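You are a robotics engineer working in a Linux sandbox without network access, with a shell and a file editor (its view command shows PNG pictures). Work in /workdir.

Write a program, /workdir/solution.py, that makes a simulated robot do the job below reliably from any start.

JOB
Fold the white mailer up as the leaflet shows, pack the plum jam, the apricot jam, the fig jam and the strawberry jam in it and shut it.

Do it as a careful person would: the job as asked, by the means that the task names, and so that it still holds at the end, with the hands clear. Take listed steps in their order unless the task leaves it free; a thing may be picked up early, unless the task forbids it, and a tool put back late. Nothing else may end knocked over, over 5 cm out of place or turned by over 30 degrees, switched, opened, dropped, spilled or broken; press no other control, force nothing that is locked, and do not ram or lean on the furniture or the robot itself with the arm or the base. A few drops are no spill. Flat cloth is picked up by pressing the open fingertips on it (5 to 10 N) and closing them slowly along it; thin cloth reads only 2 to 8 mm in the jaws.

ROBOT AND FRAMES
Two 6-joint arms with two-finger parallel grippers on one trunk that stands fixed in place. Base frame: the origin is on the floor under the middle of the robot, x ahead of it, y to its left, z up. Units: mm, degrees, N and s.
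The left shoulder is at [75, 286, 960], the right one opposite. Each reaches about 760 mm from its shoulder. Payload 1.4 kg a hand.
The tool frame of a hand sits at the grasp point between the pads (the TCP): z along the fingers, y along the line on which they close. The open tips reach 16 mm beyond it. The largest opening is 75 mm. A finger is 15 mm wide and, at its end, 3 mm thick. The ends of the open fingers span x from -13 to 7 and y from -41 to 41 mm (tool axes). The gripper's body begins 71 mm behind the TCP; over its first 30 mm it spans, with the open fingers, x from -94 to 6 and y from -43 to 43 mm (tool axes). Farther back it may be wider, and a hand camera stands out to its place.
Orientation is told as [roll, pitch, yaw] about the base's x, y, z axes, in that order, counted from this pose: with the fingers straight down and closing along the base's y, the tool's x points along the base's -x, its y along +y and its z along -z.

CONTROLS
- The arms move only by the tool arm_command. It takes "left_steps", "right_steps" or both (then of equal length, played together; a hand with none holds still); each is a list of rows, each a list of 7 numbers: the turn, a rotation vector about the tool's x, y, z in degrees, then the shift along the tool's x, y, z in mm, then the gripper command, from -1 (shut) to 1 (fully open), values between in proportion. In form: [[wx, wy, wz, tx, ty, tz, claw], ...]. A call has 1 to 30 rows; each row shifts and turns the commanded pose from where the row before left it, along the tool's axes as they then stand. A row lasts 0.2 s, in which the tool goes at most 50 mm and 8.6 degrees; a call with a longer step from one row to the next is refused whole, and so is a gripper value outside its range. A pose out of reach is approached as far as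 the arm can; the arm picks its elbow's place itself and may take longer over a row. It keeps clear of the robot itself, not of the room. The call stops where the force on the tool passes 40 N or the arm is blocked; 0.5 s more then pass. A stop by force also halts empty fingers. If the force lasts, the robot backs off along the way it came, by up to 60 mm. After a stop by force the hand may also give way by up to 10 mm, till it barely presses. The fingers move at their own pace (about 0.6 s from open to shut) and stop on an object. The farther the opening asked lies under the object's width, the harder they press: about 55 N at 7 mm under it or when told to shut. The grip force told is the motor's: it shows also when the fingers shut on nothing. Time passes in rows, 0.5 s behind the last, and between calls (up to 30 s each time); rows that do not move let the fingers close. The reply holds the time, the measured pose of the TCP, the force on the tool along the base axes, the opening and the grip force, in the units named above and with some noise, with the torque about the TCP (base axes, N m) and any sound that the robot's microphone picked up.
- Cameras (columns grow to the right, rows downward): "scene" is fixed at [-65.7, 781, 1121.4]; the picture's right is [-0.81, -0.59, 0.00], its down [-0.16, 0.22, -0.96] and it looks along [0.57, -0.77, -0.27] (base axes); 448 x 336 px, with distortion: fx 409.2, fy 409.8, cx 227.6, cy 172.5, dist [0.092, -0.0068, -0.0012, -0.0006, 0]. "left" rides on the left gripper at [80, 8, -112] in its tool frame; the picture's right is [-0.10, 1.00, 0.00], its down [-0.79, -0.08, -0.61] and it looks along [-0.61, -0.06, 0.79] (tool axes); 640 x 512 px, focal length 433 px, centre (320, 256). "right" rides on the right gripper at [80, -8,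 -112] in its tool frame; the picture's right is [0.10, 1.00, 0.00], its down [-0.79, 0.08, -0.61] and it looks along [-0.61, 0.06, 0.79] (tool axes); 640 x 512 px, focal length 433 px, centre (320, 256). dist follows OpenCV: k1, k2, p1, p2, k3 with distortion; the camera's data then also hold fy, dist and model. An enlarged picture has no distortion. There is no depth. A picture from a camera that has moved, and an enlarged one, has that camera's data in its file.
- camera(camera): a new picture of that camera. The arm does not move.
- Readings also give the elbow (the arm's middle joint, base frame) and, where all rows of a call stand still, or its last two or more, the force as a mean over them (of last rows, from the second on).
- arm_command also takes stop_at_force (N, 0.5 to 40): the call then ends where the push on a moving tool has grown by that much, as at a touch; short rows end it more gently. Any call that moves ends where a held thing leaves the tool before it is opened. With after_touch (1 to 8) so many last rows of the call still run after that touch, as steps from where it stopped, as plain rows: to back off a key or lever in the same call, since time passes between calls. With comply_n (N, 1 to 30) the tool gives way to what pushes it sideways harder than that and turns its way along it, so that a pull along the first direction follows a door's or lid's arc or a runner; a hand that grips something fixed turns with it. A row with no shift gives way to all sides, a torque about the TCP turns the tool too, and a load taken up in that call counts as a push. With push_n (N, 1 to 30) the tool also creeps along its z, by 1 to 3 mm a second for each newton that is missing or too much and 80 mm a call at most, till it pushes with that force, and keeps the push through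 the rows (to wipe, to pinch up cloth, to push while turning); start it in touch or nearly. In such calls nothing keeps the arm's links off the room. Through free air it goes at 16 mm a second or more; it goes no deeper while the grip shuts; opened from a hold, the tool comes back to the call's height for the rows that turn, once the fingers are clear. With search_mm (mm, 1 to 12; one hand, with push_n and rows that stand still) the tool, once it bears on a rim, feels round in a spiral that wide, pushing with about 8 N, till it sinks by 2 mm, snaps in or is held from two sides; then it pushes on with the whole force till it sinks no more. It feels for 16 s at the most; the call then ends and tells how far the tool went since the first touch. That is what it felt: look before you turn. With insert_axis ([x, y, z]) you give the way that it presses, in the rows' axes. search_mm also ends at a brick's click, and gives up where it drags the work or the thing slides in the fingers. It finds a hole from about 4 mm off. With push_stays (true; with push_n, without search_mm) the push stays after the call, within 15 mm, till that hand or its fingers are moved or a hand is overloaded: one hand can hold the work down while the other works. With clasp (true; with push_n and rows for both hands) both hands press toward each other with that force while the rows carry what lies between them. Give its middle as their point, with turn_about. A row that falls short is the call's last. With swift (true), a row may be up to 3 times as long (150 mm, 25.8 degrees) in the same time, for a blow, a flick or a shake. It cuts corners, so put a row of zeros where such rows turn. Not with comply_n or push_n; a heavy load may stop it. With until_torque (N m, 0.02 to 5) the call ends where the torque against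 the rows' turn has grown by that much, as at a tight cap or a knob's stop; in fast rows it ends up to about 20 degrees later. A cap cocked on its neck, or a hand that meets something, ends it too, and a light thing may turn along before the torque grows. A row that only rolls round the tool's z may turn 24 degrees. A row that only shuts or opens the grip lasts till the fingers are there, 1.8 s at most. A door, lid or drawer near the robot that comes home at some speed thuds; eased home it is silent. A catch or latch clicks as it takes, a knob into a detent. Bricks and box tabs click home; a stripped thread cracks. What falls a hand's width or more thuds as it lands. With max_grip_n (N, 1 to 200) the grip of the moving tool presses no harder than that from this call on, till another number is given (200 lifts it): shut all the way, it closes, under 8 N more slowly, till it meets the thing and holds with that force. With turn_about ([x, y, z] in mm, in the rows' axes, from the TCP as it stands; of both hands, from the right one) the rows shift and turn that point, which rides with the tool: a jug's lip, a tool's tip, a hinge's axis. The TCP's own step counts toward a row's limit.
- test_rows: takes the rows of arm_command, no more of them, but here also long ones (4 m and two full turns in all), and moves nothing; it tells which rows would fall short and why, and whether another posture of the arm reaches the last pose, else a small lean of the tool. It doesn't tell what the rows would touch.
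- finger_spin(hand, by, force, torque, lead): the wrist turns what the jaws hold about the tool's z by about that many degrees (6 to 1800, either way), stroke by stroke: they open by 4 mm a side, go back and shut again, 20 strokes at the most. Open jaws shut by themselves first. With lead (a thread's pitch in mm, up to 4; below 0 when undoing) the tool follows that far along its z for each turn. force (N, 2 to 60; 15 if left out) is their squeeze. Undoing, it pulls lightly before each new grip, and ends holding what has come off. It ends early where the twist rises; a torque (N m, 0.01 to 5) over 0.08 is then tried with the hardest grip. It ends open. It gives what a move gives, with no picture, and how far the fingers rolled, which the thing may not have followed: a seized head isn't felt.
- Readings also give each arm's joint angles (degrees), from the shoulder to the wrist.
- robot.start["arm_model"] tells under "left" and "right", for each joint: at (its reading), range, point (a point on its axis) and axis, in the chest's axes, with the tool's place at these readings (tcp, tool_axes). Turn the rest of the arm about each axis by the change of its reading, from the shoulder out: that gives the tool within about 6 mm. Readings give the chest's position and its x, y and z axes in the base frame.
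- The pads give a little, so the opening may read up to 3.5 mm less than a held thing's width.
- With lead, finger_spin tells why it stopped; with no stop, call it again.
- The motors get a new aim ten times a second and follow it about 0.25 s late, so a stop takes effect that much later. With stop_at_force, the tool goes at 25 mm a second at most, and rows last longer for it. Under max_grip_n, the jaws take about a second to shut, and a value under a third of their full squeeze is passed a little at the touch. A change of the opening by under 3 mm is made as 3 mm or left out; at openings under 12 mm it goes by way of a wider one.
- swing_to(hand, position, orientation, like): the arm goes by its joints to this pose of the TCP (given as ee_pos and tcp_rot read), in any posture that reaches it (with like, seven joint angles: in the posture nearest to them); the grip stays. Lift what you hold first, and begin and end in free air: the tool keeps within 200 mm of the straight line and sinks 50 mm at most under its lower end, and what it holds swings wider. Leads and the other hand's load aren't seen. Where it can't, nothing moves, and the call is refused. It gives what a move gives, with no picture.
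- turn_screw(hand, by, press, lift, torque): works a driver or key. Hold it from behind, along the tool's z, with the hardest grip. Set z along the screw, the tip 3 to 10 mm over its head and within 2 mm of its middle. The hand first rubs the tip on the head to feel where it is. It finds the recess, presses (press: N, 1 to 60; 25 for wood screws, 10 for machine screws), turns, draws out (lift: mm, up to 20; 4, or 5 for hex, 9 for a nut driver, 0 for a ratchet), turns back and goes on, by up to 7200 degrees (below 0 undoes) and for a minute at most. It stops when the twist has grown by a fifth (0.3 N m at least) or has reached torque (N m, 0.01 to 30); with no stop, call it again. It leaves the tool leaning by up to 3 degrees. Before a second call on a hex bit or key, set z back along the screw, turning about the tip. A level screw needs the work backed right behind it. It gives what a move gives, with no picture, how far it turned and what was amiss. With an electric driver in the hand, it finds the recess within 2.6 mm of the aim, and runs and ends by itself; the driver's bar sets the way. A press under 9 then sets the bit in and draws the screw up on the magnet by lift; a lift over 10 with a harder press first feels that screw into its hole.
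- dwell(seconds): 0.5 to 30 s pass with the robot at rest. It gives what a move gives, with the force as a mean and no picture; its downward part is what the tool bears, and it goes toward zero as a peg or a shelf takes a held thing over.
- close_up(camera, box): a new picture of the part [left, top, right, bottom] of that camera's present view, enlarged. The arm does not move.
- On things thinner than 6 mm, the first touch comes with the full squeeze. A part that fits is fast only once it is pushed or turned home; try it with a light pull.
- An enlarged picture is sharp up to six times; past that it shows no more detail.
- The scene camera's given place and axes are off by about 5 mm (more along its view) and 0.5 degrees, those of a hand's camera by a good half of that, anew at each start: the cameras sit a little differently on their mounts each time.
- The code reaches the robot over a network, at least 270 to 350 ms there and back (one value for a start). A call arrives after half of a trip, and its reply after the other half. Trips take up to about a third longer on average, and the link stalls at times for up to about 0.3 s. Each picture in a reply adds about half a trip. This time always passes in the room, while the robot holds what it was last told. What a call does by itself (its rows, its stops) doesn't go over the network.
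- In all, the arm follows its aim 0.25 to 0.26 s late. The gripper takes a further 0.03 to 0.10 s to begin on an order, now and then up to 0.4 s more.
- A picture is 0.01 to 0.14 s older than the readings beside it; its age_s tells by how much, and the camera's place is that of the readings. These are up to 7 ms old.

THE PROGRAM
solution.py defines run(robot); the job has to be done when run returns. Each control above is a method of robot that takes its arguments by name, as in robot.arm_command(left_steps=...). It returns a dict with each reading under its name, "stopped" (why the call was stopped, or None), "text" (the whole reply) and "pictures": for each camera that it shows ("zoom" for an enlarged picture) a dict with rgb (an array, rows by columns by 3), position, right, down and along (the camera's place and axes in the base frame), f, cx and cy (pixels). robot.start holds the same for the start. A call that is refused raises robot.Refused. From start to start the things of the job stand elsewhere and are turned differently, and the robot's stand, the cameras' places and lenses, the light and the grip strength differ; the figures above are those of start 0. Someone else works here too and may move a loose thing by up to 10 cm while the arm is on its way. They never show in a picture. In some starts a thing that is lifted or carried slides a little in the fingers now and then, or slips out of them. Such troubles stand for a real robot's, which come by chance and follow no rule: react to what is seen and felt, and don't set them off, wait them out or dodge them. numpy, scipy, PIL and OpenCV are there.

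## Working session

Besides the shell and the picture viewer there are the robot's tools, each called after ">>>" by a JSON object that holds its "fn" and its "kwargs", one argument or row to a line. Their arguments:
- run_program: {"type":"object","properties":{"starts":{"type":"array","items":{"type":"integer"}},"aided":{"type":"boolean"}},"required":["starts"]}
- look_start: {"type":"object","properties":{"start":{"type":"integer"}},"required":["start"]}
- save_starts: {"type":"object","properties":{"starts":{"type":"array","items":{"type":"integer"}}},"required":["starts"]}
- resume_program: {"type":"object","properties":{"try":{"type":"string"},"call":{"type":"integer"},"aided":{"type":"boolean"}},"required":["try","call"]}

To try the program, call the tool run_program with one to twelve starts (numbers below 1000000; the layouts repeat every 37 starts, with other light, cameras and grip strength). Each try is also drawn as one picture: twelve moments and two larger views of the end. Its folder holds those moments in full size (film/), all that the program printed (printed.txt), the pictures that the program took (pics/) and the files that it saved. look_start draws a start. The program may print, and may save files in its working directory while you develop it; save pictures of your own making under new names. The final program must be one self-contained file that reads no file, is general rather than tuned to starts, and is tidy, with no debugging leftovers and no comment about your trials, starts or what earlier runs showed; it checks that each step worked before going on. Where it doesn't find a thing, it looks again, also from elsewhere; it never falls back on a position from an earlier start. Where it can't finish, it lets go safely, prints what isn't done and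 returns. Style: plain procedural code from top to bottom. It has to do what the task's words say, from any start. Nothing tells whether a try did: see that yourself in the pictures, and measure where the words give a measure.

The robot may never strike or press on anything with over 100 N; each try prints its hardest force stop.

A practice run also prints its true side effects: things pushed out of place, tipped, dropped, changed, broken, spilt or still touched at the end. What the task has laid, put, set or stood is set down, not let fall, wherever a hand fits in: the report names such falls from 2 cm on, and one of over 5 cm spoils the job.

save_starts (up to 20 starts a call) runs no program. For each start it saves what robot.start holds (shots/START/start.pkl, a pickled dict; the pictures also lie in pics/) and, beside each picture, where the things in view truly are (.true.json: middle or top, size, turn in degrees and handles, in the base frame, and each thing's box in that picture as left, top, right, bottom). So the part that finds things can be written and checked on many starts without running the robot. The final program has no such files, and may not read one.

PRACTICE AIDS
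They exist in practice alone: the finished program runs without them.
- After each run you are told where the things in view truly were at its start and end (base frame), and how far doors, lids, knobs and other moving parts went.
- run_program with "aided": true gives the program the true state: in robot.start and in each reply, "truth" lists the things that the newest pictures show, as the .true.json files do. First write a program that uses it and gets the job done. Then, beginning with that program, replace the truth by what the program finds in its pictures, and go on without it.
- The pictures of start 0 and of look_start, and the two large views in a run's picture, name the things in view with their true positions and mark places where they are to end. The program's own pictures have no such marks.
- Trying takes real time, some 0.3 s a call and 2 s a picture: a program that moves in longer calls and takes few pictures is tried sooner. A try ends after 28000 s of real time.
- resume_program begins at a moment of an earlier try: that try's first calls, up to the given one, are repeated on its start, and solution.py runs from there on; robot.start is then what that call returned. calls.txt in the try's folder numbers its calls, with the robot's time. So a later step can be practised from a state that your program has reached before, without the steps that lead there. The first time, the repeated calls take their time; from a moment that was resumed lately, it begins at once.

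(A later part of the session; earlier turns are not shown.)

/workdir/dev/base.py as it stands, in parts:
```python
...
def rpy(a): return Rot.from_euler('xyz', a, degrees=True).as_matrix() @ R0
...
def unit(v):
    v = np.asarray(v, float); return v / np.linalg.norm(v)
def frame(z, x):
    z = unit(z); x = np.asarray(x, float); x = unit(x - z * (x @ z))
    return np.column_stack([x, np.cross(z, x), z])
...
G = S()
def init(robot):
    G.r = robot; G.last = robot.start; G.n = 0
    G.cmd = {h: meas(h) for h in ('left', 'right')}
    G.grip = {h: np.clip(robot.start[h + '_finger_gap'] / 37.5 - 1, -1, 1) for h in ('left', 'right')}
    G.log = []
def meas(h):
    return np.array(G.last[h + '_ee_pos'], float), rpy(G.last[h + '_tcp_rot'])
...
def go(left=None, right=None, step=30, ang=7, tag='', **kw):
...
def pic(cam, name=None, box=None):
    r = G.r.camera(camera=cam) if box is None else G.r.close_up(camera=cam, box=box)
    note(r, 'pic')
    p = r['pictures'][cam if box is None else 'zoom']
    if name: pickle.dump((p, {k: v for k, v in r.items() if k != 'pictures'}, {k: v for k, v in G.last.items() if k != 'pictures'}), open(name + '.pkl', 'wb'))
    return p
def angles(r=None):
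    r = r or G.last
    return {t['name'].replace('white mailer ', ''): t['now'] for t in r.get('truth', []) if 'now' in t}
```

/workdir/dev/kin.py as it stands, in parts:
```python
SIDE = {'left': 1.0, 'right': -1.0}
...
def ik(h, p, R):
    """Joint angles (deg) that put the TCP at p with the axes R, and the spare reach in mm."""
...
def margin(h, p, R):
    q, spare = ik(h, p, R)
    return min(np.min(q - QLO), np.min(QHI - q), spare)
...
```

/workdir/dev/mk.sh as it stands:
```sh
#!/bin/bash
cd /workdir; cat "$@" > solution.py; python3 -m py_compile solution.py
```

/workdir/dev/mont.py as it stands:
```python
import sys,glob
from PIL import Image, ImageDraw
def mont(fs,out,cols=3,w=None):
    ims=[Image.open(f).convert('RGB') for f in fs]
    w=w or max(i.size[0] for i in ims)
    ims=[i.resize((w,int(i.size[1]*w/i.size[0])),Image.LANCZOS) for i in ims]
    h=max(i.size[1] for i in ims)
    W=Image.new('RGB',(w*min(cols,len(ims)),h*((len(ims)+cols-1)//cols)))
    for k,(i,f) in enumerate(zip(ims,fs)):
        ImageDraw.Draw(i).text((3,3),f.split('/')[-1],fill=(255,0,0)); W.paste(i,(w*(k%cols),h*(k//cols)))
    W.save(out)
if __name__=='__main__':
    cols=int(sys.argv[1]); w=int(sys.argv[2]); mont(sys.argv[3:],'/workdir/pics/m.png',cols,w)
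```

```bash
cd /workdir; cat > /tmp/t.py <<'E'
import json,glob,numpy as np,collections
np.set_printoptions(precision=2,suppress=True,linewidth=200)
D=collections.defaultdict(lambda: collections.defaultdict(list))
for s in range(37):
    T={}
    for c in ['scene','left','right']:
        for t in json.load(open(f'shots/{s}/pics/000_{c}.true.json'))['things']: T[t['name']]=t
    m=T['white mailer'];a=np.radians(m['yaw']+90);A=np.array([[np.cos(a),np.sin(a),0],[-np.sin(a),np.cos(a),0],[0,0,1]])
    for n,t in T.items():
        if 'mailer' in n:
            for k in ['centre','pivot','top']:
                if k in t: D[n][k].append(A@(np.array(t[k])-m['centre']))
            if 'handles' in t: D[n]['h'].append(A@(np.array(t['handles'][0])-m['centre']))
        elif 'jam' not in n or 'tray' in n: print(s,t)
for n in sorted(D): print(n,len(D[n]['centre']),{k:np.mean(v,0).round(1).tolist() for k,v in D[n].items() if v})
E
python3 /tmp/t.py
cat > dev/e2.py <<'E'
def goto(h,p,R,g=None):
    m=margin(h,p,R); print('margin',m)
    assert m>2
    return go(**{h:[(p,R)+(() if g is None else (g,))]})
def campose(h,c,look,down):
    # tool pose that puts the camera at c looking along look
    s=SIDE[h]
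    al=unit([-0.61,-0.06*s,0.79]); dn=np.array([-0.79,-0.08*s,-0.61]); 
    R=frame(look,down)@frame(al,dn).T
    return np.array(c,float)-R@[80,8*s,-112],R
def run(robot):
    init(robot)
    for i,(c,l) in enumerate([([330,119,1060],[0.15,0,-1]),([270,30,990],[0.2,0,-1]),([270,210,990],[0.2,0,-1]),([400,30,1000],[0.4,0,-1]),([400,210,1000],[0.4,0,-1]),([460,119,1000],[0.5,0,-1]),([230,119,1000],[0.1,0,-1])]):
        p,R=campose('left',c,l,[1,0,0])
        print(p,ik('left',p,R))
        if margin('left',p,R)<2: continue
        goto('left',p,R,1); go(left=[(None,None)])
        pic('left',f'a{i}')
    goto('left',[330,119,900],rpy([0,0,0]),-1)
    for i,(yaw) in enumerate([0,60,-30,-60]):
        if margin('left',[330,119,900],rpy([0,0,yaw]))<2: continue
        goto('left',[330,119,900],rpy([0,0,yaw]),-1)
        pic('scene',f's{i}',[230,70,380,182])
E
dev/mk.sh dev/base.py dev/kin.py dev/e2.py
```

```text
1 {'name': 'jam tray', 'centre': [421.0, -349.0, 776.0], 'size': [180.0, 180.0, 12.0], 'yaw': 174.0, 'tilt': 0, 'foot_top_z': [770.0, 782.0], 'box': [149, 72, 391, 287]}
3 {'name': 'jam tray', 'centre': [498.0, -185.0, 776.0], 'size': [180.0, 180.0, 12.0], 'yaw': -89.0, 'tilt': 0, 'foot_top_z': [770.0, 782.0], 'box': [489, 243, 640, 354]}
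13 {'name': 'jam tray', 'centre': [542.0, -196.0, 776.0], 'size': [180.0, 180.0, 12.0], 'yaw': -132.0, 'tilt': 0, 'foot_top_z': [770.0, 782.0], 'box': [193, 165, 412, 348]}
14 {'name': 'jam tray', 'centre': [443.0, -281.0, 776.0], 'size': [180.0, 180.0, 12.0], 'yaw': -173.0, 'tilt': 0, 'foot_top_z': [770.0, 782.0], 'box': [163, 106, 377, 280]}
18 {'name': 'jam tray', 'centre': [451.0, -285.0, 776.0], 'size': [180.0, 180.0, 12.0], 'yaw': 147.0, 'tilt': 0, 'foot_top_z': [770.0, 782.0], 'box': [248, 35, 545, 299]}
26 {'name': 'jam tray', 'centre': [469.0, -298.0, 776.0], 'size': [180.0, 180.0, 12.0], 'yaw': -26.0, 'tilt': 0, 'foot_top_z': [770.0, 782.0], 'box': [142, 77, 381, 289]}
35 {'name': 'jam tray', 'centre': [499.0, -164.0, 776.0], 'size': [180.0, 180.0, 12.0], 'yaw': -132.0, 'tilt': 0, 'foot_top_z': [770.0, 782.0], 'box': [194, 171, 418, 362]}
white mailer 37 {'centre': [0.0, 0.0, 0.0]}
white mailer back wall 37 {'centre': [89.2, -0.0, 0.0], 'pivot': [57.5, 0.1, 0.0]}
white mailer front wall 36 {'centre': [-88.7, -0.1, 0.0], 'pivot': [-57.5, -0.1, 0.0]}
white mailer inside 0 {'top': [4.0, 0.1, 2.0]}
white mailer left back ear 4 {'centre': [88.3, 110.3, 0.0], 'pivot': [90.1, 84.6, 0.0], 'h': [84.2, 130.4, 0.0]}
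white mailer left front ear 35 {'centre': [-87.7, 110.4, 0.0], 'pivot': [-89.7, 84.9, 0.0], 'h': [-83.7, 130.3, 0.0]}
white mailer left inner wall 7 {'centre': [0.3, 189.1, 0.0], 'pivot': [0.4, 158.0, 0.0], 'h': [0.5, 212.4, 0.0]}
white mailer left lid wing 2 {'centre': [177.7, 99.6, 0.0], 'pivot': [175.4, 76.5, 0.0], 'h': [189.4, 122.0, 0.0]}
white mailer left outer wall 33 {'centre': [-0.1, 119.9, 0.0], 'pivot': [0.0, 88.3, 0.0]}
white mailer left wall top 23 {'centre': [0.1, 154.9, 0.0], 'pivot': [0.0, 151.2, 0.0]}
white mailer lid 3 {'centre': [176.2, 0.4, 0.0], 'pivot': [120.2, 0.6, 0.0]}
white mailer right back ear 30 {'centre': [87.7, -110.3, 0.0], 'pivot': [89.7, -84.8, 0.0], 'h': [83.7, -130.2, 0.0]}
white mailer right front ear 36 {'centre': [-87.6, -110.5, 0.0], 'pivot': [-89.7, -85.0, 0.0], 'h': [-83.6, -130.5, 0.0]}
white mailer right inner wall 34 {'centre': [0.2, -189.2, 0.0], 'pivot': [0.2, -158.1, 0.0], 'h': [0.3, -212.4, 0.0]}
white mailer right lid wing 12 {'centre': [176.9, -99.9, 0.0], 'pivot': [174.8, -76.7, 0.0], 'h': [188.7, -122.6, 0.0]}
white mailer right outer wall 35 {'centre': [0.1, -120.1, 0.0], 'pivot': [0.1, -88.2, 0.0]}
white mailer right wall top 34 {'centre': [0.1, -154.8, 0.0], 'pivot': [0.1, -151.4, 0.0]}
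white mailer tuck flap 2 {'centre': [260.2, 0.3, 0.0], 'pivot': [232.1, 0.3, 0.0], 'h': [280.4, 0.3, 0.0]}
```

>>> {"fn": "run_program", "kwargs": {
  "starts": [1],
  "aided": true
}}

```text
start 1: the program ran to its end; ended at 23 s after 18 calls; force stops 0; side effects: none; picture: runs/006_start1/film.png
truly, at the start (base frame, mm): white mailer middle [315.0, 119.0, 771.0], turned -90.0 degrees; plum jam middle [465.0, -314.0, 799.0], turned -174.0 degrees; white mailer inside top [319.0, 119.0, 773.0], turned -90.0 degrees; apricot jam middle [386.0, -305.0, 799.0], turned 162.0 degrees; fig jam middle [377.0, -385.0, 799.0], turned -174.0 degrees; strawberry jam middle [457.0, -393.0, 799.0], turned 162.0 degrees; white mailer right outer wall middle [315.0, -1.0, 771.0], turned to -0.0 degrees (shut 90.0, open 0.0); white mailer right front ear middle [227.0, 9.0, 771.0], turned to -0.0 degrees (shut 90.0, open 0.0); white mailer right wall top middle [315.0, -36.0, 771.0], turned to -0.0 degrees (shut 90.0, open 0.0); white mailer right inner wall middle [315.0, -70.0, 771.0], turned to 0.0 degrees (shut 90.0, open 0.0); white mailer front wall middle [226.0, 119.0, 771.0], turned to 0.0 degrees (shut 90.0, open 0.0); white mailer right back ear middle [402.0, 9.0, 771.0], turned to -0.0 degrees (shut 90.0, open 0.0); jam tray middle [421.0, -349.0, 776.0], turned 174.0 degrees; white mailer back wall middle [404.0, 119.0, 771.0], turned to -0.0 degrees (shut 90.0, open 0.0); white mailer right lid wing middle [492.0, 19.0, 771.0], turned to 0.0 degrees (shut 90.0, open 0.0); white mailer left front ear middle [227.0, 230.0, 771.0], turned to -0.0 degrees (shut 90.0, open 0.0)
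truly, at the end (base frame, mm): white mailer middle [315.0, 119.0, 771.0], turned -90.0 degrees; plum jam middle [465.0, -314.0, 799.0], turned -174.0 degrees; white mailer inside top [319.0, 119.0, 773.0], turned -90.0 degrees; apricot jam middle [386.0, -305.0, 799.0], turned 162.0 degrees; fig jam middle [377.0, -385.0, 799.0], turned -174.0 degrees; strawberry jam middle [457.0, -393.0, 799.0], turned 162.0 degrees; white mailer back wall middle [404.0, 119.0, 771.0], turned to -0.0 degrees (shut 90.0, open 0.0); white mailer front wall middle [226.0, 119.0, 771.0], turned to 0.0 degrees (shut 90.0, open 0.0); white mailer right outer wall middle [315.0, -1.0, 771.0], turned to -0.0 degrees (shut 90.0, open 0.0); white mailer left outer wall middle [315.0, 239.0, 771.0], turned to -0.0 degrees (shut 90.0, open 0.0); white mailer right back ear middle [402.0, 9.0, 771.0], turned to -0.0 degrees (shut 90.0, open 0.0); white mailer left back ear middle [403.0, 230.0, 771.0], turned to 0.0 degrees (shut 90.0, open 0.0); white mailer right front ear middle [227.0, 9.0, 771.0], turned to -0.0 degrees (shut 90.0, open 0.0); white mailer left front ear middle [227.0, 230.0, 771.0], turned to -0.0 degrees (shut 90.0, open 0.0); white mailer right wall top middle [315.0, -36.0, 771.0], turned to -0.0 degrees (shut 90.0, open 0.0); white mailer left wall top middle [315.0, 274.0, 771.0], turned to -0.0 degrees (shut 90.0, open 0.0)
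truly, parts that move: white mailer right outer wall turns from 90 (shut) to 0 (open) degrees: -0 at the start, -0 to -0 on the way, -0 at the end; white mailer right front ear turns from 90 (shut) to 0 (open) degrees: -0 at the start, -0 to -0 on the way, -0 at the end; white mailer right wall top turns from 90 (shut) to 0 (open) degrees: -0 at the start, -0 to -0 on the way, -0 at the end; white mailer right inner wall turns from 90 (shut) to 0 (open) degrees: 0 at the start, 0 to 0 on the way, 0 at the end; white mailer front wall turns from 90 (shut) to 0 (open) degrees: 0 at the start, 0 to 0 on the way, 0 at the end; white mailer right back ear turns from 90 (shut) to 0 (open) degrees: -0 at the start, -0 to -0 on the way, -0 at the end; white mailer back wall turns from 90 (shut) to 0 (open) degrees: -0 at the start, -0 to -0 on the way, -0 at the end; white mailer right lid wing turns from 90 (shut) to 0 (open) degrees: 0 at the start, 0 to 0 on the way, 0 at the end
 75.3, 41.1] 
2  l pos [293.4  29.2 852.4] err [ 1.4 -0.7 -1.5] rerr [ 0.3 -0.6  0.1] F [-1.2, 0.1, -1.0] gap 74.9 q [37.7, 50.2, 0.0, 71.4, 79.5, 74.6, 40.7] 
[291.98460611 209.8577689  853.89468466] (array([13.90875394, 34.68437033, 99.38081519, 71.73979556, 83.76528135,
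       18.21889712]), np.float64(137.43629939146848))
margin 16.260204440949508
4  l pos [289.6 207.8 853.6] err [-2.4 -2.1 -0.3] rerr [0.3 1.1 1.1] F [1.6, 0.4, -1.0] gap 74.9 q [14.0, 35.2, 0.0, 99.3, 72.3, 83.3, 19.3] 
5  l pos [290.1 209.2 853. ] err [-1.9 -0.7 -0.9] rerr [0.2 0.8 0.5] F [1.9, 0.0, -0.7] gap 74.9 q [13.9, 35.2, 0.0, 99.3, 72.1, 83.5, 18.7] 
[446.40038376  29.8577689  870.1732533 ] (array([ 29.23919378,  76.52259101,  13.76791946, 103.72376817,
        82.18915936,  34.0097952 ]), np.float64(-40.60387549165205))
[446.40038376 209.8577689  870.1732533 ] (array([10.22071866, 60.52619883, 43.39916176, 91.82529688, 87.11668495,
       15.55391546]), np.float64(17.16222152798548))
[517.02163009 118.8577689  874.47504841] (array([ 18.34414956,  75.65701338,  13.76791946, 101.23442989,
        86.40613739,  23.73749853]), np.float64(-56.165132037112016))
[238.59971768 118.8577689  862.39903843] (array([ 30.13849407,  34.98961905, 100.11309032,  73.33696951,
        74.45509589,  31.92042755]), np.float64(139.68419596167757))
margin 14.663030486756469
7  l pos [242.1 122.9 859.8] err [ 3.5  4.  -2.6] rerr [-0.5 -0.9 -1.3] F [-0.9, 0.7, 0.5] gap 74.9 q [29.7, 34.9, 0.0, 100.3, 72.6, 75.3, 30.4] 
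8  l pos [241.4 121.6 860.5] err [ 2.8  2.7 -1.9] rerr [-0.4 -0.7 -0.8] F [-1.1, 0.6, 0.7] gap 74.9 q [29.8, 34.9, 0.0, 100.2, 72.8, 75.0, 30.9] 
margin 26.59863142263262
10  l pos [325.5 118.8 899.3] err [-4.5 -0.2 -0.7] rerr [-0.2  1.6  0.8] F [0.5, -0.6, -1.0] gap 0.0 q [29.8, 22.3, 0.0, 96.6, 62.4, 89.0, 30.6] 
margin 26.59863142263262
11  l pos [329.2 119.3 899.2] err [-0.8  0.3 -0.8] rerr [-0.   0.6  0.5] F [2.0, -0.8, -0.2] gap 0.0 q [29.8, 22.2, 0.0, 96.6, 61.7, 89.7, 30.3] 
margin 29.226263964140365
13  l pos [327.1 120.3 898.4] err [-2.9  1.3 -1.6] rerr [ 0.1  0.8 -1.8] F [1.3, -1.7, -0.1] gap 0.0 q [26.0, 14.6, 0.0, 107.0, 59.2, 89.8, 84.2] 
margin 26.021734249428718
15  l pos [330.1 117.9 899.7] err [ 0.1 -1.1 -0.3] rerr [-0.3 -0.3  1.7] F [-0.9, 1.2, -0.7] gap 0.0 q [33.3, 23.1, 0.0, 95.0, 61.5, 90.0, 5.0] 
margin 26.370784272376888
17  l pos [329.2 118.5 898.5] err [-0.8 -0.5 -1.5] rerr [0.  0.1 1.6] F [0.4, 0.1, 0.3] gap 0.0 q [36.8, 22.7, 0.0, 95.9, 61.5, 90.0, -21.5]
```

```bash
cd /workdir; python3 dev/mont.py 3 640 runs/006_start1/pics/00[1-9]*.png runs/006_start1/pics/01*.png; ls runs/006_start1
```

```text
a1.pkl
a2.pkl
a6.pkl
calls.txt
film
film.png
pics
printed.txt
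s0.pkl
s1.pkl
s2.pkl
s3.pkl
solution.py
```

View /workdir/pics/m.png

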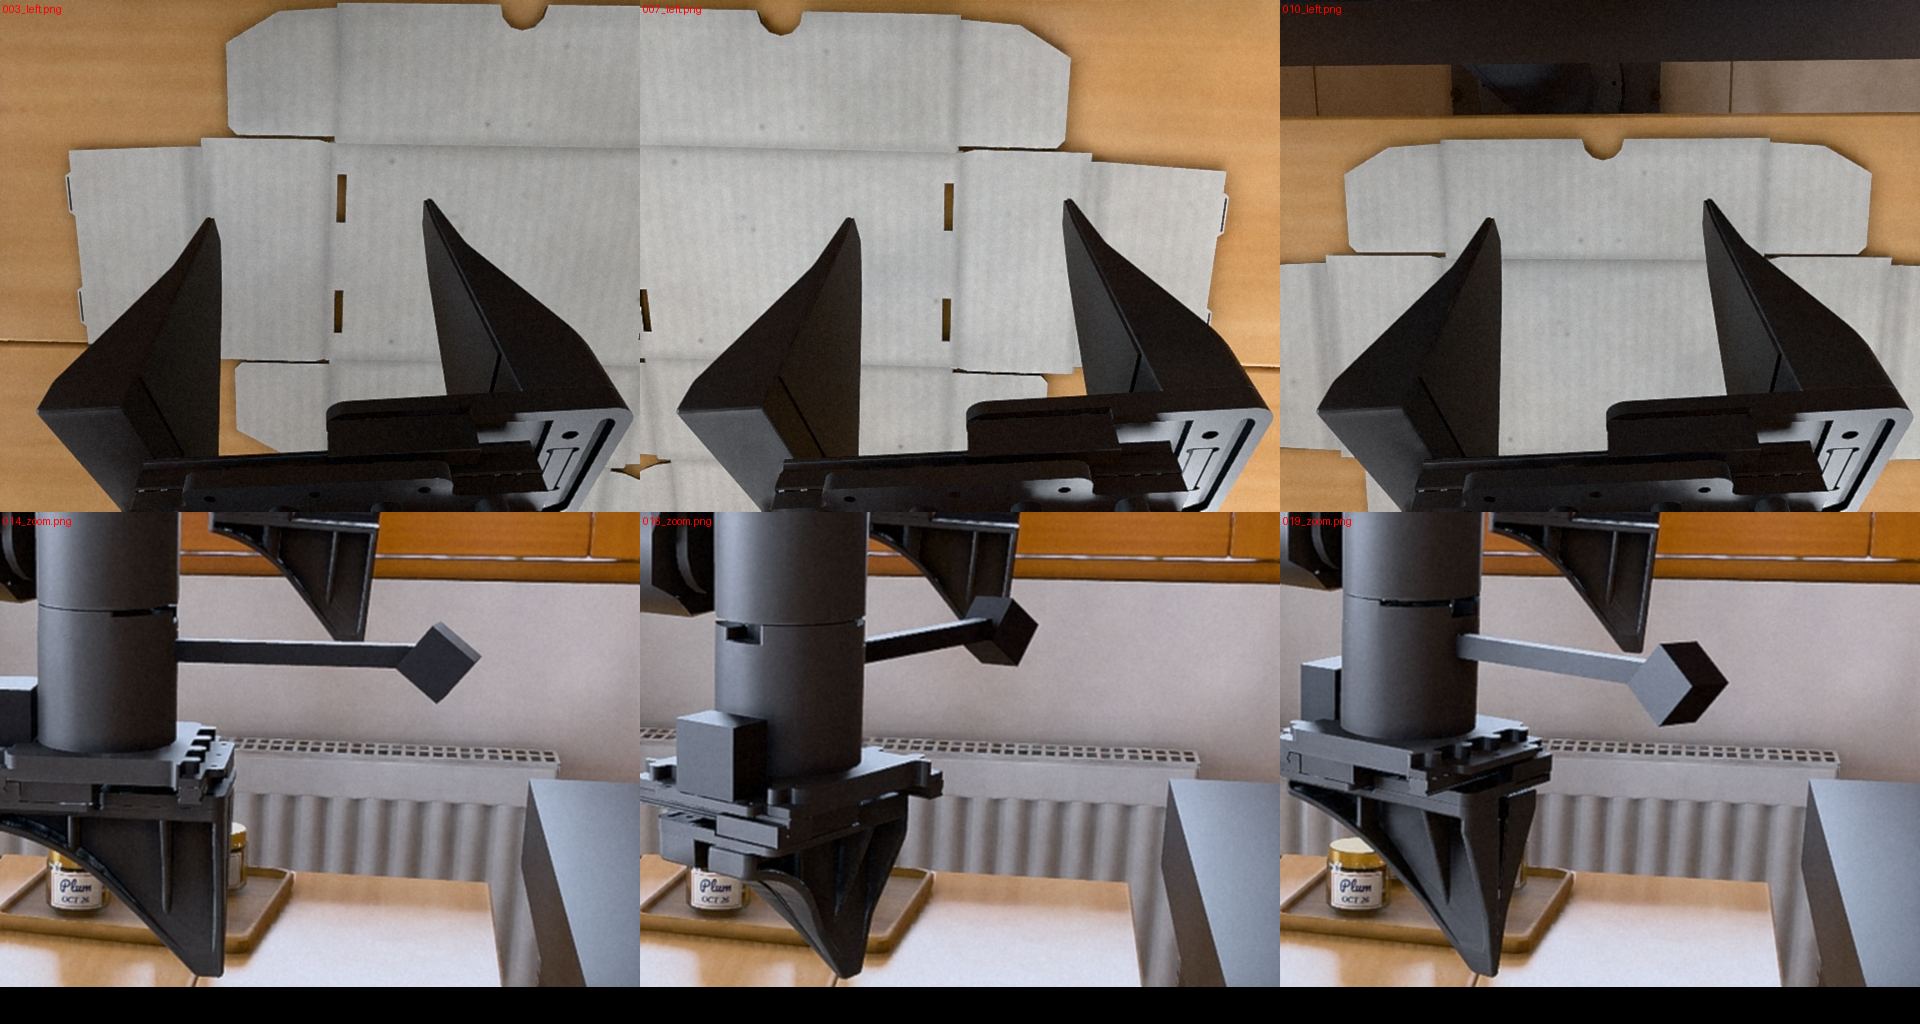

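```bash
cd /workdir; cat > dev/rect.py <<'E'
exec(open('/workdir/dev/base.py').read())
def proj(p,P):
    d=np.asarray(P,float)-p['position']; z=d@p['along']
    x=d@p['right']/z; y=d@p['down']/z
    if 'dist' in p:
        k1,k2,p1,p2,k3=p['dist']; r2=x*x+y*y; k=1+r2*(k1+r2*(k2+r2*k3))
        x,y=x*k+2*p1*x*y+p2*(r2+2*x*x), y*k+p1*(r2+2*y*y)+2*p2*x*y
    return np.stack([p['cx']+p['f']*x,p['cy']+p.get('fy',p['f'])*y],-1)
def rect(p,c,yaw,z=773,sc=2,ur=(-140,310),vr=(-240,240)):
    U,V=np.meshgrid(np.arange(ur[1],ur[0],-1/sc),np.arange(vr[1],vr[0],-1/sc),indexing='ij')
    a=np.radians(yaw)
    P=np.stack([c[0]+U*np.cos(a)-V*np.sin(a),c[1]+U*np.sin(a)+V*np.cos(a),0*U+z],-1)
    m=proj(p,P).astype(np.float32)
    return cv2.remap(p['rgb'],m[...,0],m[...,1],cv2.INTER_LINEAR)
E
cat > /tmp/t.py <<'E'
exec(open('dev/rect.py').read())
ims=[]
for f in ['006_start1/a1','006_start1/a2','005_start1/a1','005_start1/a2']:
    p=pickle.load(open(f'runs/{f}.pkl','rb'))[0]
    im=rect(p,(315,119),0,sc=1.8)
    for u in (-57.5,57.5,120.5,232.3): cv2.line(im,(0,int((310-u)*1.8)),(2000,int((310-u)*1.8)),(255,0,0),1)
    for v in (-88.2,88.2,-151.3,151.3,-158,158): cv2.line(im,(int((240-v)*1.8),0),(int((240-v)*1.8),2000),(255,0,0),1)
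    ims.append(im)
cv2.imwrite('pics/m.png',np.vstack([np.hstack(ims[:2])[300:],np.hstack(ims[2:])[:650]])[...,::-1])
E
python3 /tmp/t.py
```

```text
(no output)
```

View /workdir/pics/m.png

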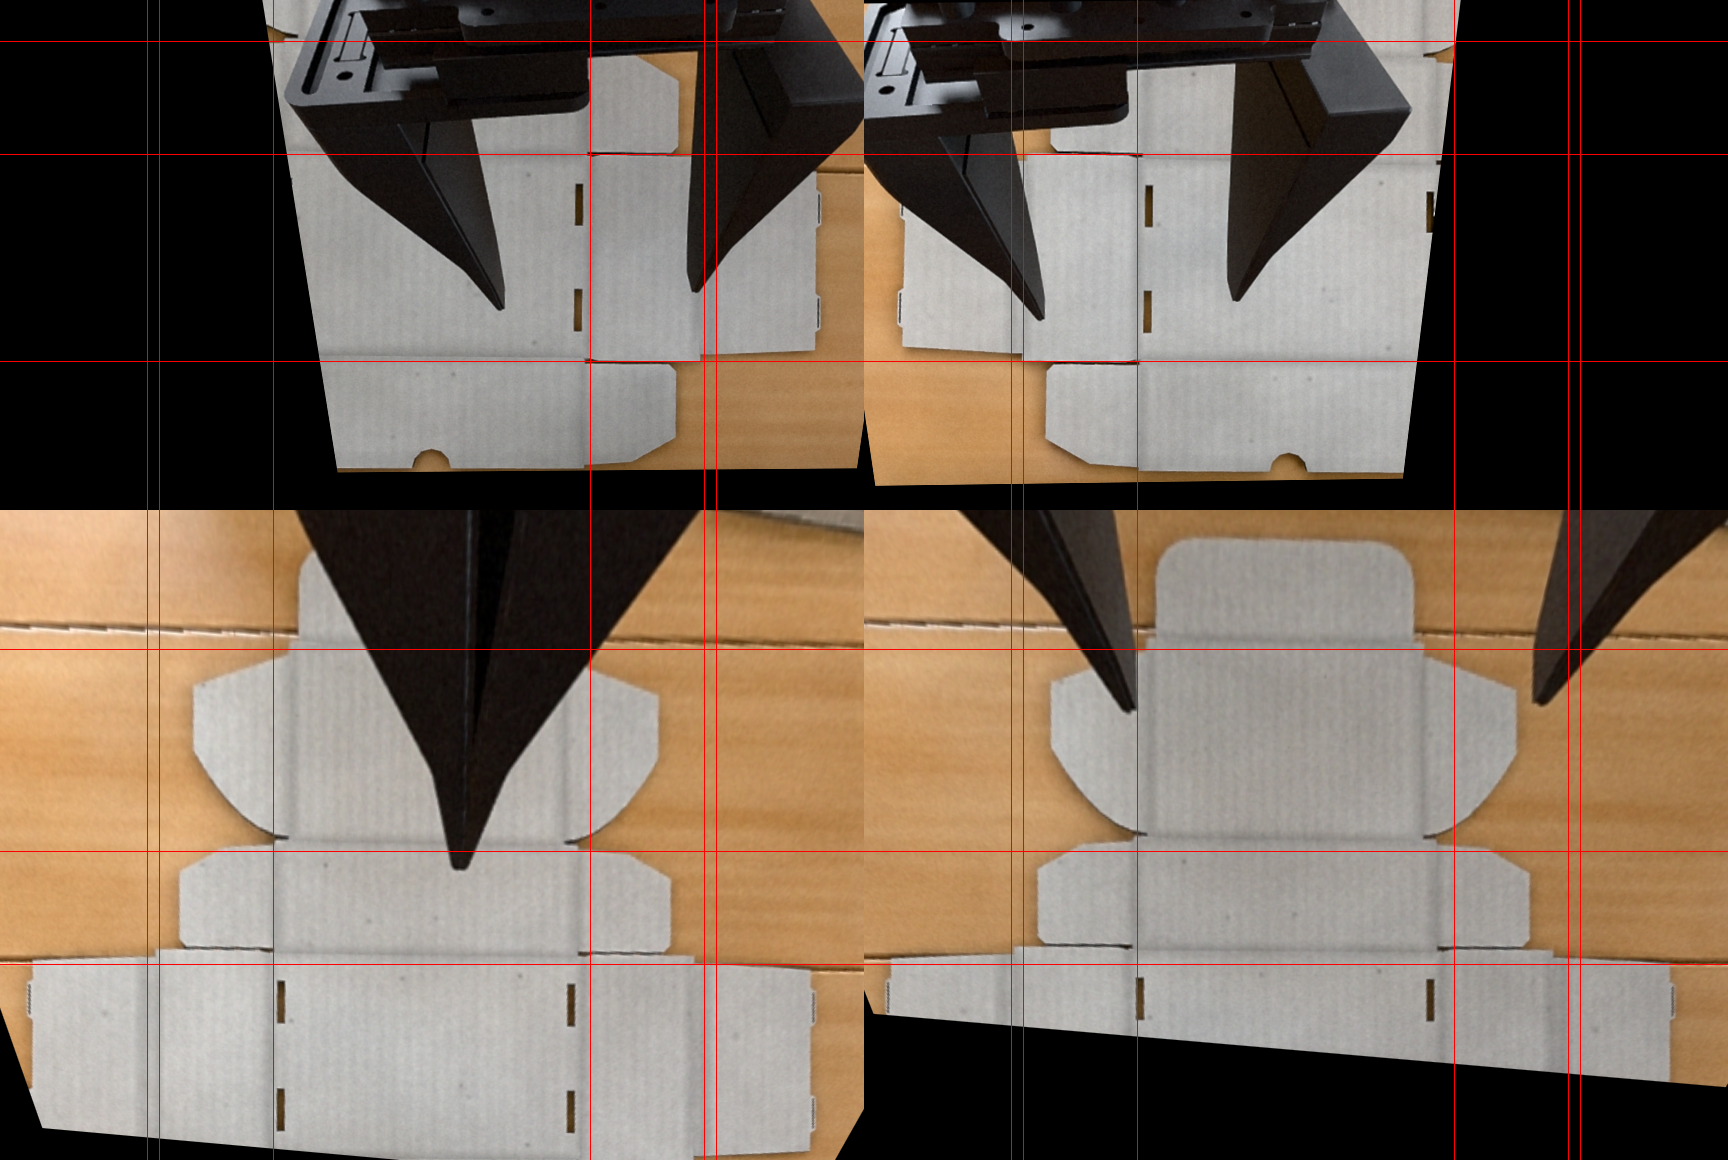

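```bash
cd /workdir; cat > dev/x.py <<'E'
np.set_printoptions(precision=1,suppress=True,linewidth=200)
def mailer(r=None):
    for t in (r or G.last)['truth']:
        if t['name']=='white mailer': return t
def brief(h,tag='',keys=None):
    p,R=meas(h); a=angles(); m=mailer()
    a={''.join(w[0] for w in k.split()):round(v) for k,v in a.items() if abs(v)>0.4}
    print(G.n,tag,h[0],p,'e',p-G.cmd[h][0],'F',np.array(G.last[h+'_contact_force']),a,m and (m['centre'],m['yaw'],m['tilt']),G.last['stopped'] or '')
def show(tag,hs): 
    for h in hs: brief(h,tag)
def mv(h,*way,**kw):
    for w in way:
        p=G.cmd[h][0] if w[0] is None else w[0]; R=G.cmd[h][1] if w[1] is None else w[1]
        m=margin(h,p,R)
        if m<2: print('MARGIN',h,p,ik(h,p,R)); raise SystemExit
    return go(**{h:list(way)},**kw)
E
cat > dev/e3.py <<'E'
def run(robot):
    init(robot)
    RL=rpy([-20,0,0])
    mv('left',([315,100,830],RL,-1))
    for z in [800,792,789,787,785,783,781,779,777]: mv('left',([315,100,z],RL),(None,None),step=10)
    RR=rpy([30,0,0])
    tip=RR@[0,0,16]
    mv('right',([315,-125,830]-tip,RR,-1))
    pic('right','r0')
    for z in [785,777,774,772,770,768,766,764]: mv('right',([315,-125,z]-tip,RR),(None,None),step=10)
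    for y in [-115,-105,-100,-97,-94,-91,-88,-85]: mv('right',([315,y,764]-tip,RR),(None,None),step=5)
    pic('right','r1')
    for z in [767,770,773,776,780,785,790]: mv('right',([315,-85,z]-tip,RR),(None,None),step=5)
    pic('right','r2'); pic('left','l2')
E
dev/mk.sh dev/base.py dev/kin.py dev/x.py dev/e3.py
```

```text
(no output)
```

>>> {"fn": "run_program", "kwargs": {
  "starts": [1],
  "aided": true
}}

```text
start 1: the program ran to its end; ended at 47 s after 38 calls; force stops 1, the hardest at 41 N; side effects: jam box is still touched; picture: runs/007_start1/film.png
truly, at the start (base frame, mm): white mailer middle [315.0, 119.0, 771.0], turned -90.0 degrees; plum jam middle [465.0, -314.0, 799.0], turned -174.0 degrees; white mailer inside top [319.0, 119.0, 773.0], turned -90.0 degrees; apricot jam middle [386.0, -305.0, 799.0], turned 162.0 degrees; fig jam middle [377.0, -385.0, 799.0], turned -174.0 degrees; strawberry jam middle [457.0, -393.0, 799.0], turned 162.0 degrees; white mailer right outer wall middle [315.0, -1.0, 771.0], turned to -0.0 degrees (shut 90.0, open 0.0); white mailer right front ear middle [227.0, 9.0, 771.0], turned to -0.0 degrees (shut 90.0, open 0.0); white mailer right wall top middle [315.0, -36.0, 771.0], turned to -0.0 degrees (shut 90.0, open 0.0); white mailer right inner wall middle [315.0, -70.0, 771.0], turned to 0.0 degrees (shut 90.0, open 0.0); white mailer front wall middle [226.0, 119.0, 771.0], turned to 0.0 degrees (shut 90.0, open 0.0); white mailer right back ear middle [402.0, 9.0, 771.0], turned to -0.0 degrees (shut 90.0, open 0.0); jam tray middle [421.0, -349.0, 776.0], turned 174.0 degrees; white mailer back wall middle [404.0, 119.0, 771.0], turned to -0.0 degrees (shut 90.0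, open 0.0); white mailer right lid wing middle [492.0, 19.0, 771.0], turned to 0.0 degrees (shut 90.0, open 0.0); white mailer left front ear middle [227.0, 230.0, 771.0], turned to -0.0 degrees (shut 90.0, open 0.0)
truly, at the end (base frame, mm): white mailer middle [315.0, 127.0, 771.0], turned -90.0 degrees; white mailer inside top [319.0, 127.0, 773.0], turned -90.0 degrees; white mailer right inner wall middle [313.0, -62.0, 773.0], turned to 1.1 degrees (shut 90.0, open 0.0); white mailer right wall top middle [314.0, -28.0, 772.0], turned to 1.1 degrees (shut 90.0, open 0.0); white mailer front wall middle [226.0, 128.0, 772.0], turned to 0.5 degrees (shut 90.0, open 0.0); white mailer back wall middle [404.0, 126.0, 772.0], turned to 0.0 degrees (shut 90.0, open 0.0); white mailer right outer wall middle [314.0, 7.0, 772.0], turned to 0.4 degrees (shut 90.0, open 0.0); white mailer right front ear middle [226.0, 17.0, 772.0], turned to 0.1 degrees (shut 90.0, open 0.0); white mailer right back ear middle [402.0, 16.0, 772.0], turned to 0.1 degrees (shut 90.0, open 0.0); white mailer left outer wall middle [316.0, 247.0, 772.0], turned to 0.2 degrees (shut 90.0, open 0.0); white mailer left front ear middle [228.0, 238.0, 772.0], turned to 0.0 degrees (shut 90.0, open 0.0); white mailer left back ear middle [403.0, 237.0, 772.0], turned to 0.1 degrees (shut 90.0, open 0.0); white mailer lid middle [491.0, 126.0, 772.0], turned to -0.0 degrees (shut 90.0, open 0.0); white mailer left wall top middle [316.0, 282.0, 772.0], turned to -0.0 degrees (shut 90.0, open 0.0); white mailer right lid wing middle [491.0, 25.0, 772.0], turned to -0.0 degrees (shut 90.0, open 0.0); white mailer left inner wall middle [316.0, 316.0, 772.0], turned to -0.0 degrees (shut 90.0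, open 0.0)
truly, parts that move: white mailer right outer wall turns from 90 (shut) to 0 (open) degrees: -0 at the start, -0 to 0.4 on the way, 0.4 at the end; white mailer right front ear turns from 90 (shut) to 0 (open) degrees: -0 at the start, -0 to 0.1 on the way, 0.1 at the end; white mailer right wall top turns from 90 (shut) to 0 (open) degrees: -0 at the start, -0 to 1.1 on the way, 1.1 at the end; white mailer right inner wall turns from 90 (shut) to 0 (open) degrees: 0 at the start, 0 to 1.1 on the way, 1.1 at the end; white mailer front wall turns from 90 (shut) to 0 (open) degrees: 0 at the start, 0 to 0.5 on the way, 0.5 at the end; white mailer right back ear turns from 90 (shut) to 0 (open) degrees: -0 at the start, -0 to 0.1 on the way, 0.1 at the end; white mailer back wall turns from 90 (shut) to 0 (open) degrees: -0 at the start, -0 to -0 on the way, 0 at the end; white mailer right lid wing turns from 90 (shut) to 0 (open) degrees: 0 at the start, 0 to 0 on the way, -0 at the end
3] F [-0.2 -0.4  0.3] {} ([315.0, 119.0, 771.0], -90.0, 0) 
17  r [ 313.8 -134.8  784.9] e [-1.2 -1.8  1. ] F [-0.3 -0.9  3.6] {} ([315.0, 119.0, 771.0], -90.0, 0) 
18  r [ 313.4 -133.2  784.4] e [-1.6 -0.2  2.5] F [-0.4 -1.4  6.1] {} ([315.0, 119.0, 771.0], -90.0, 0) 
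19  r [ 313.1 -130.9  784.4] e [-1.9  2.1  4.5] F [-0.7 -2.8  9. ] {} ([315.0, 119.0, 771.0], -90.0, 0) 
20  r [ 313.2 -130.2  783.9] e [-1.8  2.8  6. ] F [-0.8 -3.1 10.3] {} ([315.0, 119.0, 771.0], -90.0, 0) 
21  r [ 313.  -121.4  783.9] e [-2.   1.6  6. ] F [-0.5 -4.7 11.8] {} ([315.0, 119.0, 771.0], -90.0, 0) 
22  r [ 312.8 -112.1  783.7] e [-2.2  0.9  5.8] F [-0.4 -3.8  9.9] {} ([315.0, 119.0, 771.0], -90.0, 0) 
23  r [ 312.  -110.8  783.7] e [-3.  -2.8  5.8] F [  1.8 -13.5  19.8] {} ([315.0, 119.0, 771.0], -90.0, 0) 
24  r [ 311.6 -110.3  783.7] e [-3.4 -5.3  5.8] F [  1.7 -16.7  24.6] {} ([315.0, 119.0, 771.0], -90.0, 0) 
25  r [ 311.2 -109.6  783.7] e [-3.8 -7.6  5.8] F [  1.8 -20.5  29.4] {} ([315.0, 119.0, 771.0], -90.0, 0) 
26  r [ 310.8 -109.3  783.4] e [ -4.2 -10.3   5.5] F [  1.9 -22.5  31.4] {} ([315.0, 119.0, 771.0], -90.0, 0) 
27  r [ 310.6 -107.4  785.2] e [ -4.4 -11.4   7.3] F [ 1.4 -0.7  1.6] {'riw': 1, 'rwt': 1, 'fw': 0} ([315.0, 127.0, 771.0], -90.0, 0) stopped in row 2 (right hand): the force on the tool passed its limit at 41 N (the readings are from after the stop); the commanded pose is now the measured one
28  r [ 310.  -105.8  785.3] e [ -5.  -12.8   7.4] F [-0.3 -1.8  3.4] {'riw': 1, 'rwt': 1, 'fw': 0} ([315.0, 127.0, 771.0], -90.0, 0) 
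30  r [ 309.9 -105.1  785.9] e [ -5.1 -12.1   5. ] F [-0.5 -0.6 -1. ] {'riw': 1, 'rwt': 1, 'fw': 0} ([315.0, 127.0, 771.0], -90.0, 0) 
31  r [ 309.8 -105.   787.9] e [ -5.2 -12.    4. ] F [ 0.5 -0.4 -2.3] {'riw': 1, 'rwt': 1, 'fw': 0} ([315.0, 127.0, 771.0], -90.0, 0) 
32  r [ 311.  -105.1  791.3] e [ -4.  -12.1   4.4] F [ 2.   0.5 -0.2] {'riw': 1, 'rwt': 1, 'fw': 0} ([315.0, 127.0, 771.0], -90.0, 0) 
33  r [ 310.9 -104.7  793.7] e [ -4.1 -11.7   3.8] F [ 0.4  0.2 -0.7] {'riw': 1, 'rwt': 1, 'fw': 0} ([315.0, 127.0, 771.0], -90.0, 0) 
34  r [ 310.8 -105.3  797.8] e [ -4.2 -12.3   3.9] F [ 0.3  1.  -0.9] {'riw': 1, 'rwt': 1, 'fw': 0} ([315.0, 127.0, 771.0], -90.0, 0) 
35  r [ 310.8 -105.   803.4] e [ -4.2 -12.    4.5] F [ 1.5 -0.5 -1.3] {'riw': 1, 'rwt': 1, 'fw': 0} ([315.0, 127.0, 771.0], -90.0, 0) 
36  r [ 311.5 -105.3  807.4] e [ -3.5 -12.3   3.5] F [ 0.3 -0.3 -1.3] {'riw': 1, 'rwt': 1, 'fw': 0} ([315.0, 127.0, 771.0], -90.0, 0)
```

```bash
cd /workdir; R=$(ls -d runs/* | tail -1); cat $R/printed.txt;  python3 dev/mont.py 3 640 $R/pics/0[1-9]*.png
```

```text
1  l [311.9 103.6 829.6] e [-3.1  3.6 -0.4] F [0.4 0.4 0.7] {} ([315.0, 119.0, 771.0], -90.0, 0) 
2  l [313.9 101.3 800.8] e [-1.1  1.3  0.8] F [-0.4 -0.5 -0.3] {} ([315.0, 119.0, 771.0], -90.0, 0) 
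3  l [314.3 101.2 792.3] e [-0.7  1.2  0.3] F [-0.2 -0.3  0.5] {} ([315.0, 119.0, 771.0], -90.0, 0) 
4  l [314.7 101.2 790.3] e [-0.3  1.2  1.3] F [-0.4 -0.1  0.8] {} ([315.0, 119.0, 771.0], -90.0, 0) 
5  l [315.2 101.  788.1] e [0.2 1.  1.1] F [-0.6 -0.1  1.1] {} ([315.0, 119.0, 771.0], -90.0, 0) 
6  l [314.7 101.  786.7] e [-0.3  1.   1.7] F [0.  1.8 4. ] {} ([315.0, 119.0, 771.0], -90.0, 0) 
7  l [314.4 100.4 786.3] e [-0.6  0.4  3.3] F [0.2 3.1 7.3] {} ([315.0, 119.0, 771.0], -90.0, 0) 
8  l [314.2 100.5 785.9] e [-0.8  0.5  4.9] F [ 0.4  3.3 11. ] {} ([315.0, 119.0, 771.0], -90.0, 0) 
9  l [314.  100.4 785.4] e [-1.   0.4  6.4] F [ 0.6  7.6 17.9] {} ([315.0, 119.0, 771.0], -90.0, 0) 
10  l [313.8 100.4 785. ] e [-1.2  0.4  8. ] F [ 1.3  8.3 22.1] {} ([315.0, 119.0, 771.0], -90.0, 0) 
11  r [ 309.3 -138.5  845.1] e [-5.7 -5.5  1.2] F [-0.1 -0.2  0.8] {} ([315.0, 119.0, 771.0], -90.0, 0) 
13  r [ 314.3 -135.4  799.4] e [-0.7 -2.4  0.5] F [0.4 0.5 1.2] {} ([315.0, 119.0, 771.0], -90.0, 0) 
14  r [ 314.2 -135.3  790.9] e [-0.8 -2.3  0. ] F [ 0.4 -0.6  0.5] {} ([315.0, 119.0, 771.0], -90.0, 0) 
15  r [ 314.6 -136.3  787.6] e [-0.4 -3.3 -0.3] F [0.1 0.3 0.2] {} ([315.0, 119.0, 771.0], -90.0, 0) 
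16  r [ 314.6 -135.8  785.6] e [-0.4 -2.8 -0.3] F [-0.2 -0.4  0.3] {} ([315.0, 119.0, 771.0], -90.0, 0) 
17  r [ 313.8 -134.8  784.9] e [-1.2 -1.8  1. ] F [-0.3 -0.9  3.6] {} ([315.0, 119.0, 771.0], -90.0, 0) 
18  r [ 313.4 -133.2  784.4] e [-1.6 -0.2  2.5] F [-0.4 -1.4  6.1] {} ([315.0, 119.0, 771.0], -90.0, 0) 
19  r [ 313.1 -130.9  784.4] e [-1.9  2.1  4.5] F [-0.7 -2.8  9. ] {} ([315.0, 119.0, 771.0], -90.0, 0) 
20  r [ 313.2 -130.2  783.9] e [-1.8  2.8  6. ] F [-0.8 -3.1 10.3] {} ([315.0, 119.0, 771.0], -90.0, 0) 
21  r [ 313.  -121.4  783.9] e [-2.   1.6  6. ] F [-0.5 -4.7 11.8] {} ([315.0, 119.0, 771.0], -90.0, 0) 
22  r [ 312.8 -112.1  783.7] e [-2.2  0.9  5.8] F [-0.4 -3.8  9.9] {} ([315.0, 119.0, 771.0], -90.0, 0) 
23  r [ 312.  -110.8  783.7] e [-3.  -2.8  5.8] F [  1.8 -13.5  19.8] {} ([315.0, 119.0, 771.0], -90.0, 0) 
24  r [ 311.6 -110.3  783.7] e [-3.4 -5.3  5.8] F [  1.7 -16.7  24.6] {} ([315.0, 119.0, 771.0], -90.0, 0) 
25  r [ 311.2 -109.6  783.7] e [-3.8 -7.6  5.8] F [  1.8 -20.5  29.4] {} ([315.0, 119.0, 771.0], -90.0, 0) 
26  r [ 310.8 -109.3  783.4] e [ -4.2 -10.3   5.5] F [  1.9 -22.5  31.4] {} ([315.0, 119.0, 771.0], -90.0, 0) 
27  r [ 310.6 -107.4  785.2] e [ -4.4 -11.4   7.3] F [ 1.4 -0.7  1.6] {'riw': 1, 'rwt': 1, 'fw': 0} ([315.0, 127.0, 771.0], -90.0, 0) stopped in row 2 (right hand): the force on the tool passed its limit at 41 N (the readings are from after the stop); the commanded pose is now the measured one
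28  r [ 310.  -105.8  785.3] e [ -5.  -12.8   7.4] F [-0.3 -1.8  3.4] {'riw': 1, 'rwt': 1, 'fw': 0} ([315.0, 127.0, 771.0], -90.0, 0) 
30  r [ 309.9 -105.1  785.9] e [ -5.1 -12.1   5. ] F [-0.5 -0.6 -1. ] {'riw': 1, 'rwt': 1, 'fw': 0} ([315.0, 127.0, 771.0], -90.0, 0) 
31  r [ 309.8 -105.   787.9] e [ -5.2 -12.    4. ] F [ 0.5 -0.4 -2.3] {'riw': 1, 'rwt': 1, 'fw': 0} ([315.0, 127.0, 771.0], -90.0, 0) 
32  r [ 311.  -105.1  791.3] e [ -4.  -12.1   4.4] F [ 2.   0.5 -0.2] {'riw': 1, 'rwt': 1, 'fw': 0} ([315.0, 127.0, 771.0], -90.0, 0) 
33  r [ 310.9 -104.7  793.7] e [ -4.1 -11.7   3.8] F [ 0.4  0.2 -0.7] {'riw': 1, 'rwt': 1, 'fw': 0} ([315.0, 127.0, 771.0], -90.0, 0) 
34  r [ 310.8 -105.3  797.8] e [ -4.2 -12.3   3.9] F [ 0.3  1.  -0.9] {'riw': 1, 'rwt': 1, 'fw': 0} ([315.0, 127.0, 771.0], -90.0, 0) 
35  r [ 310.8 -105.   803.4] e [ -4.2 -12.    4.5] F [ 1.5 -0.5 -1.3] {'riw': 1, 'rwt': 1, 'fw': 0} ([315.0, 127.0, 771.0], -90.0, 0) 
36  r [ 311.5 -105.3  807.4] e [ -3.5 -12.3   3.5] F [ 0.3 -0.3 -1.3] {'riw': 1, 'rwt': 1, 'fw': 0} ([315.0, 127.0, 771.0], -90.0, 0) 
```

```bash
cd /workdir; cat > dev/x.py <<'E'
np.set_printoptions(precision=1,suppress=True,linewidth=200)
LOG=open('log.txt','w')
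def say(*a): print(*a,file=LOG,flush=True)
def mailer(r=None):
    for t in (r or G.last).get('truth',[]):
        if t['name']=='white mailer': return t
def brief(h,tag='',keys=None):
    p,R=meas(h); a=angles(); m=mailer()
    a=' '.join(''.join(w[0] for w in k.split())+'=%d'%round(v) for k,v in a.items() if abs(v)>0.5)
    say(G.n,tag,h[0],p,'e',p-G.cmd[h][0],'F',np.array(G.last[h+'_contact_force']),a,m and (m['centre'],m['yaw'],m['tilt']),G.last['stopped'] or '', [l for l in G.last['text'].split('\n') if 'sound' in l or 'heard' in l] or '')
    pickle.dump(G.log,open('log.pkl','wb'))
def show(tag,hs): 
    for h in hs: brief(h,tag)
def mv(h,*way,**kw):
    for w in way:
        p=G.cmd[h][0] if w[0] is None else w[0]; R=G.cmd[h][1] if w[1] is None else w[1]
        m=margin(h,p,R)
        if m<2: say('MARGIN',h,p,ik(h,p,R)); raise RuntimeError
    return go(**{h:list(way)},**kw)
def resume(tr,n):
    L=pickle.load(open(f'/workdir/runs/{tr}/log.pkl','rb'))
    G.log=L[:n]; G.n=n; G.cmd=dict(L[n-1][2])
    G.last=[l[1] for l in G.log if 'left_ee_pos' in l[1]][-1]
    G.grip={h: np.clip(G.last[h + '_finger_gap'] / 37.5 - 1, -1, 1) for h in ('left', 'right')}
E
cat > dev/e3.py <<'E'
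def run(robot):
    init(robot)
    RL=rpy([-20,0,0])
    mv('left',([315,100,830],RL,-1),([315,100,795],RL))
    mv('left',([315,100,780],RL),step=4)
    RR=rpy([30,0,0])
    tip=RR@[0,0,16]
    mv('right',([315,-125,830]-tip,RR,-1),([315,-115,780]-tip,RR))
    pic('right','r0')
    mv('right',([315,-115,769]-tip,RR),step=4)
    mv('right',([315,-98,769]-tip,RR),step=4)
    for y,z in [(-96,769.5),(-95,771),(-94,773),(-93,776),(-91,779),(-88,782),(-84,786),(-80,790),(-70,800),(-60,810)]: mv('right',([315,y,z]-tip,RR),step=5)
    pic('right','r2'); pic('left','l2')
E
dev/mk.sh dev/base.py dev/kin.py dev/x.py dev/e3.py
cat > dev/last.sh <<'E'
#!/bin/bash
cd /workdir; R=$(ls -d runs/* | tail -1); echo $R; cat $R/log.txt; tail -5 $R/printed.txt; F=$(ls $R/pics/*.png | grep -v /000_); [ -n "$F" ] && python3 dev/mont.py ${1:-3} ${2:-520} $F
E
chmod +x dev/last.sh
```

```text
(no output)
```

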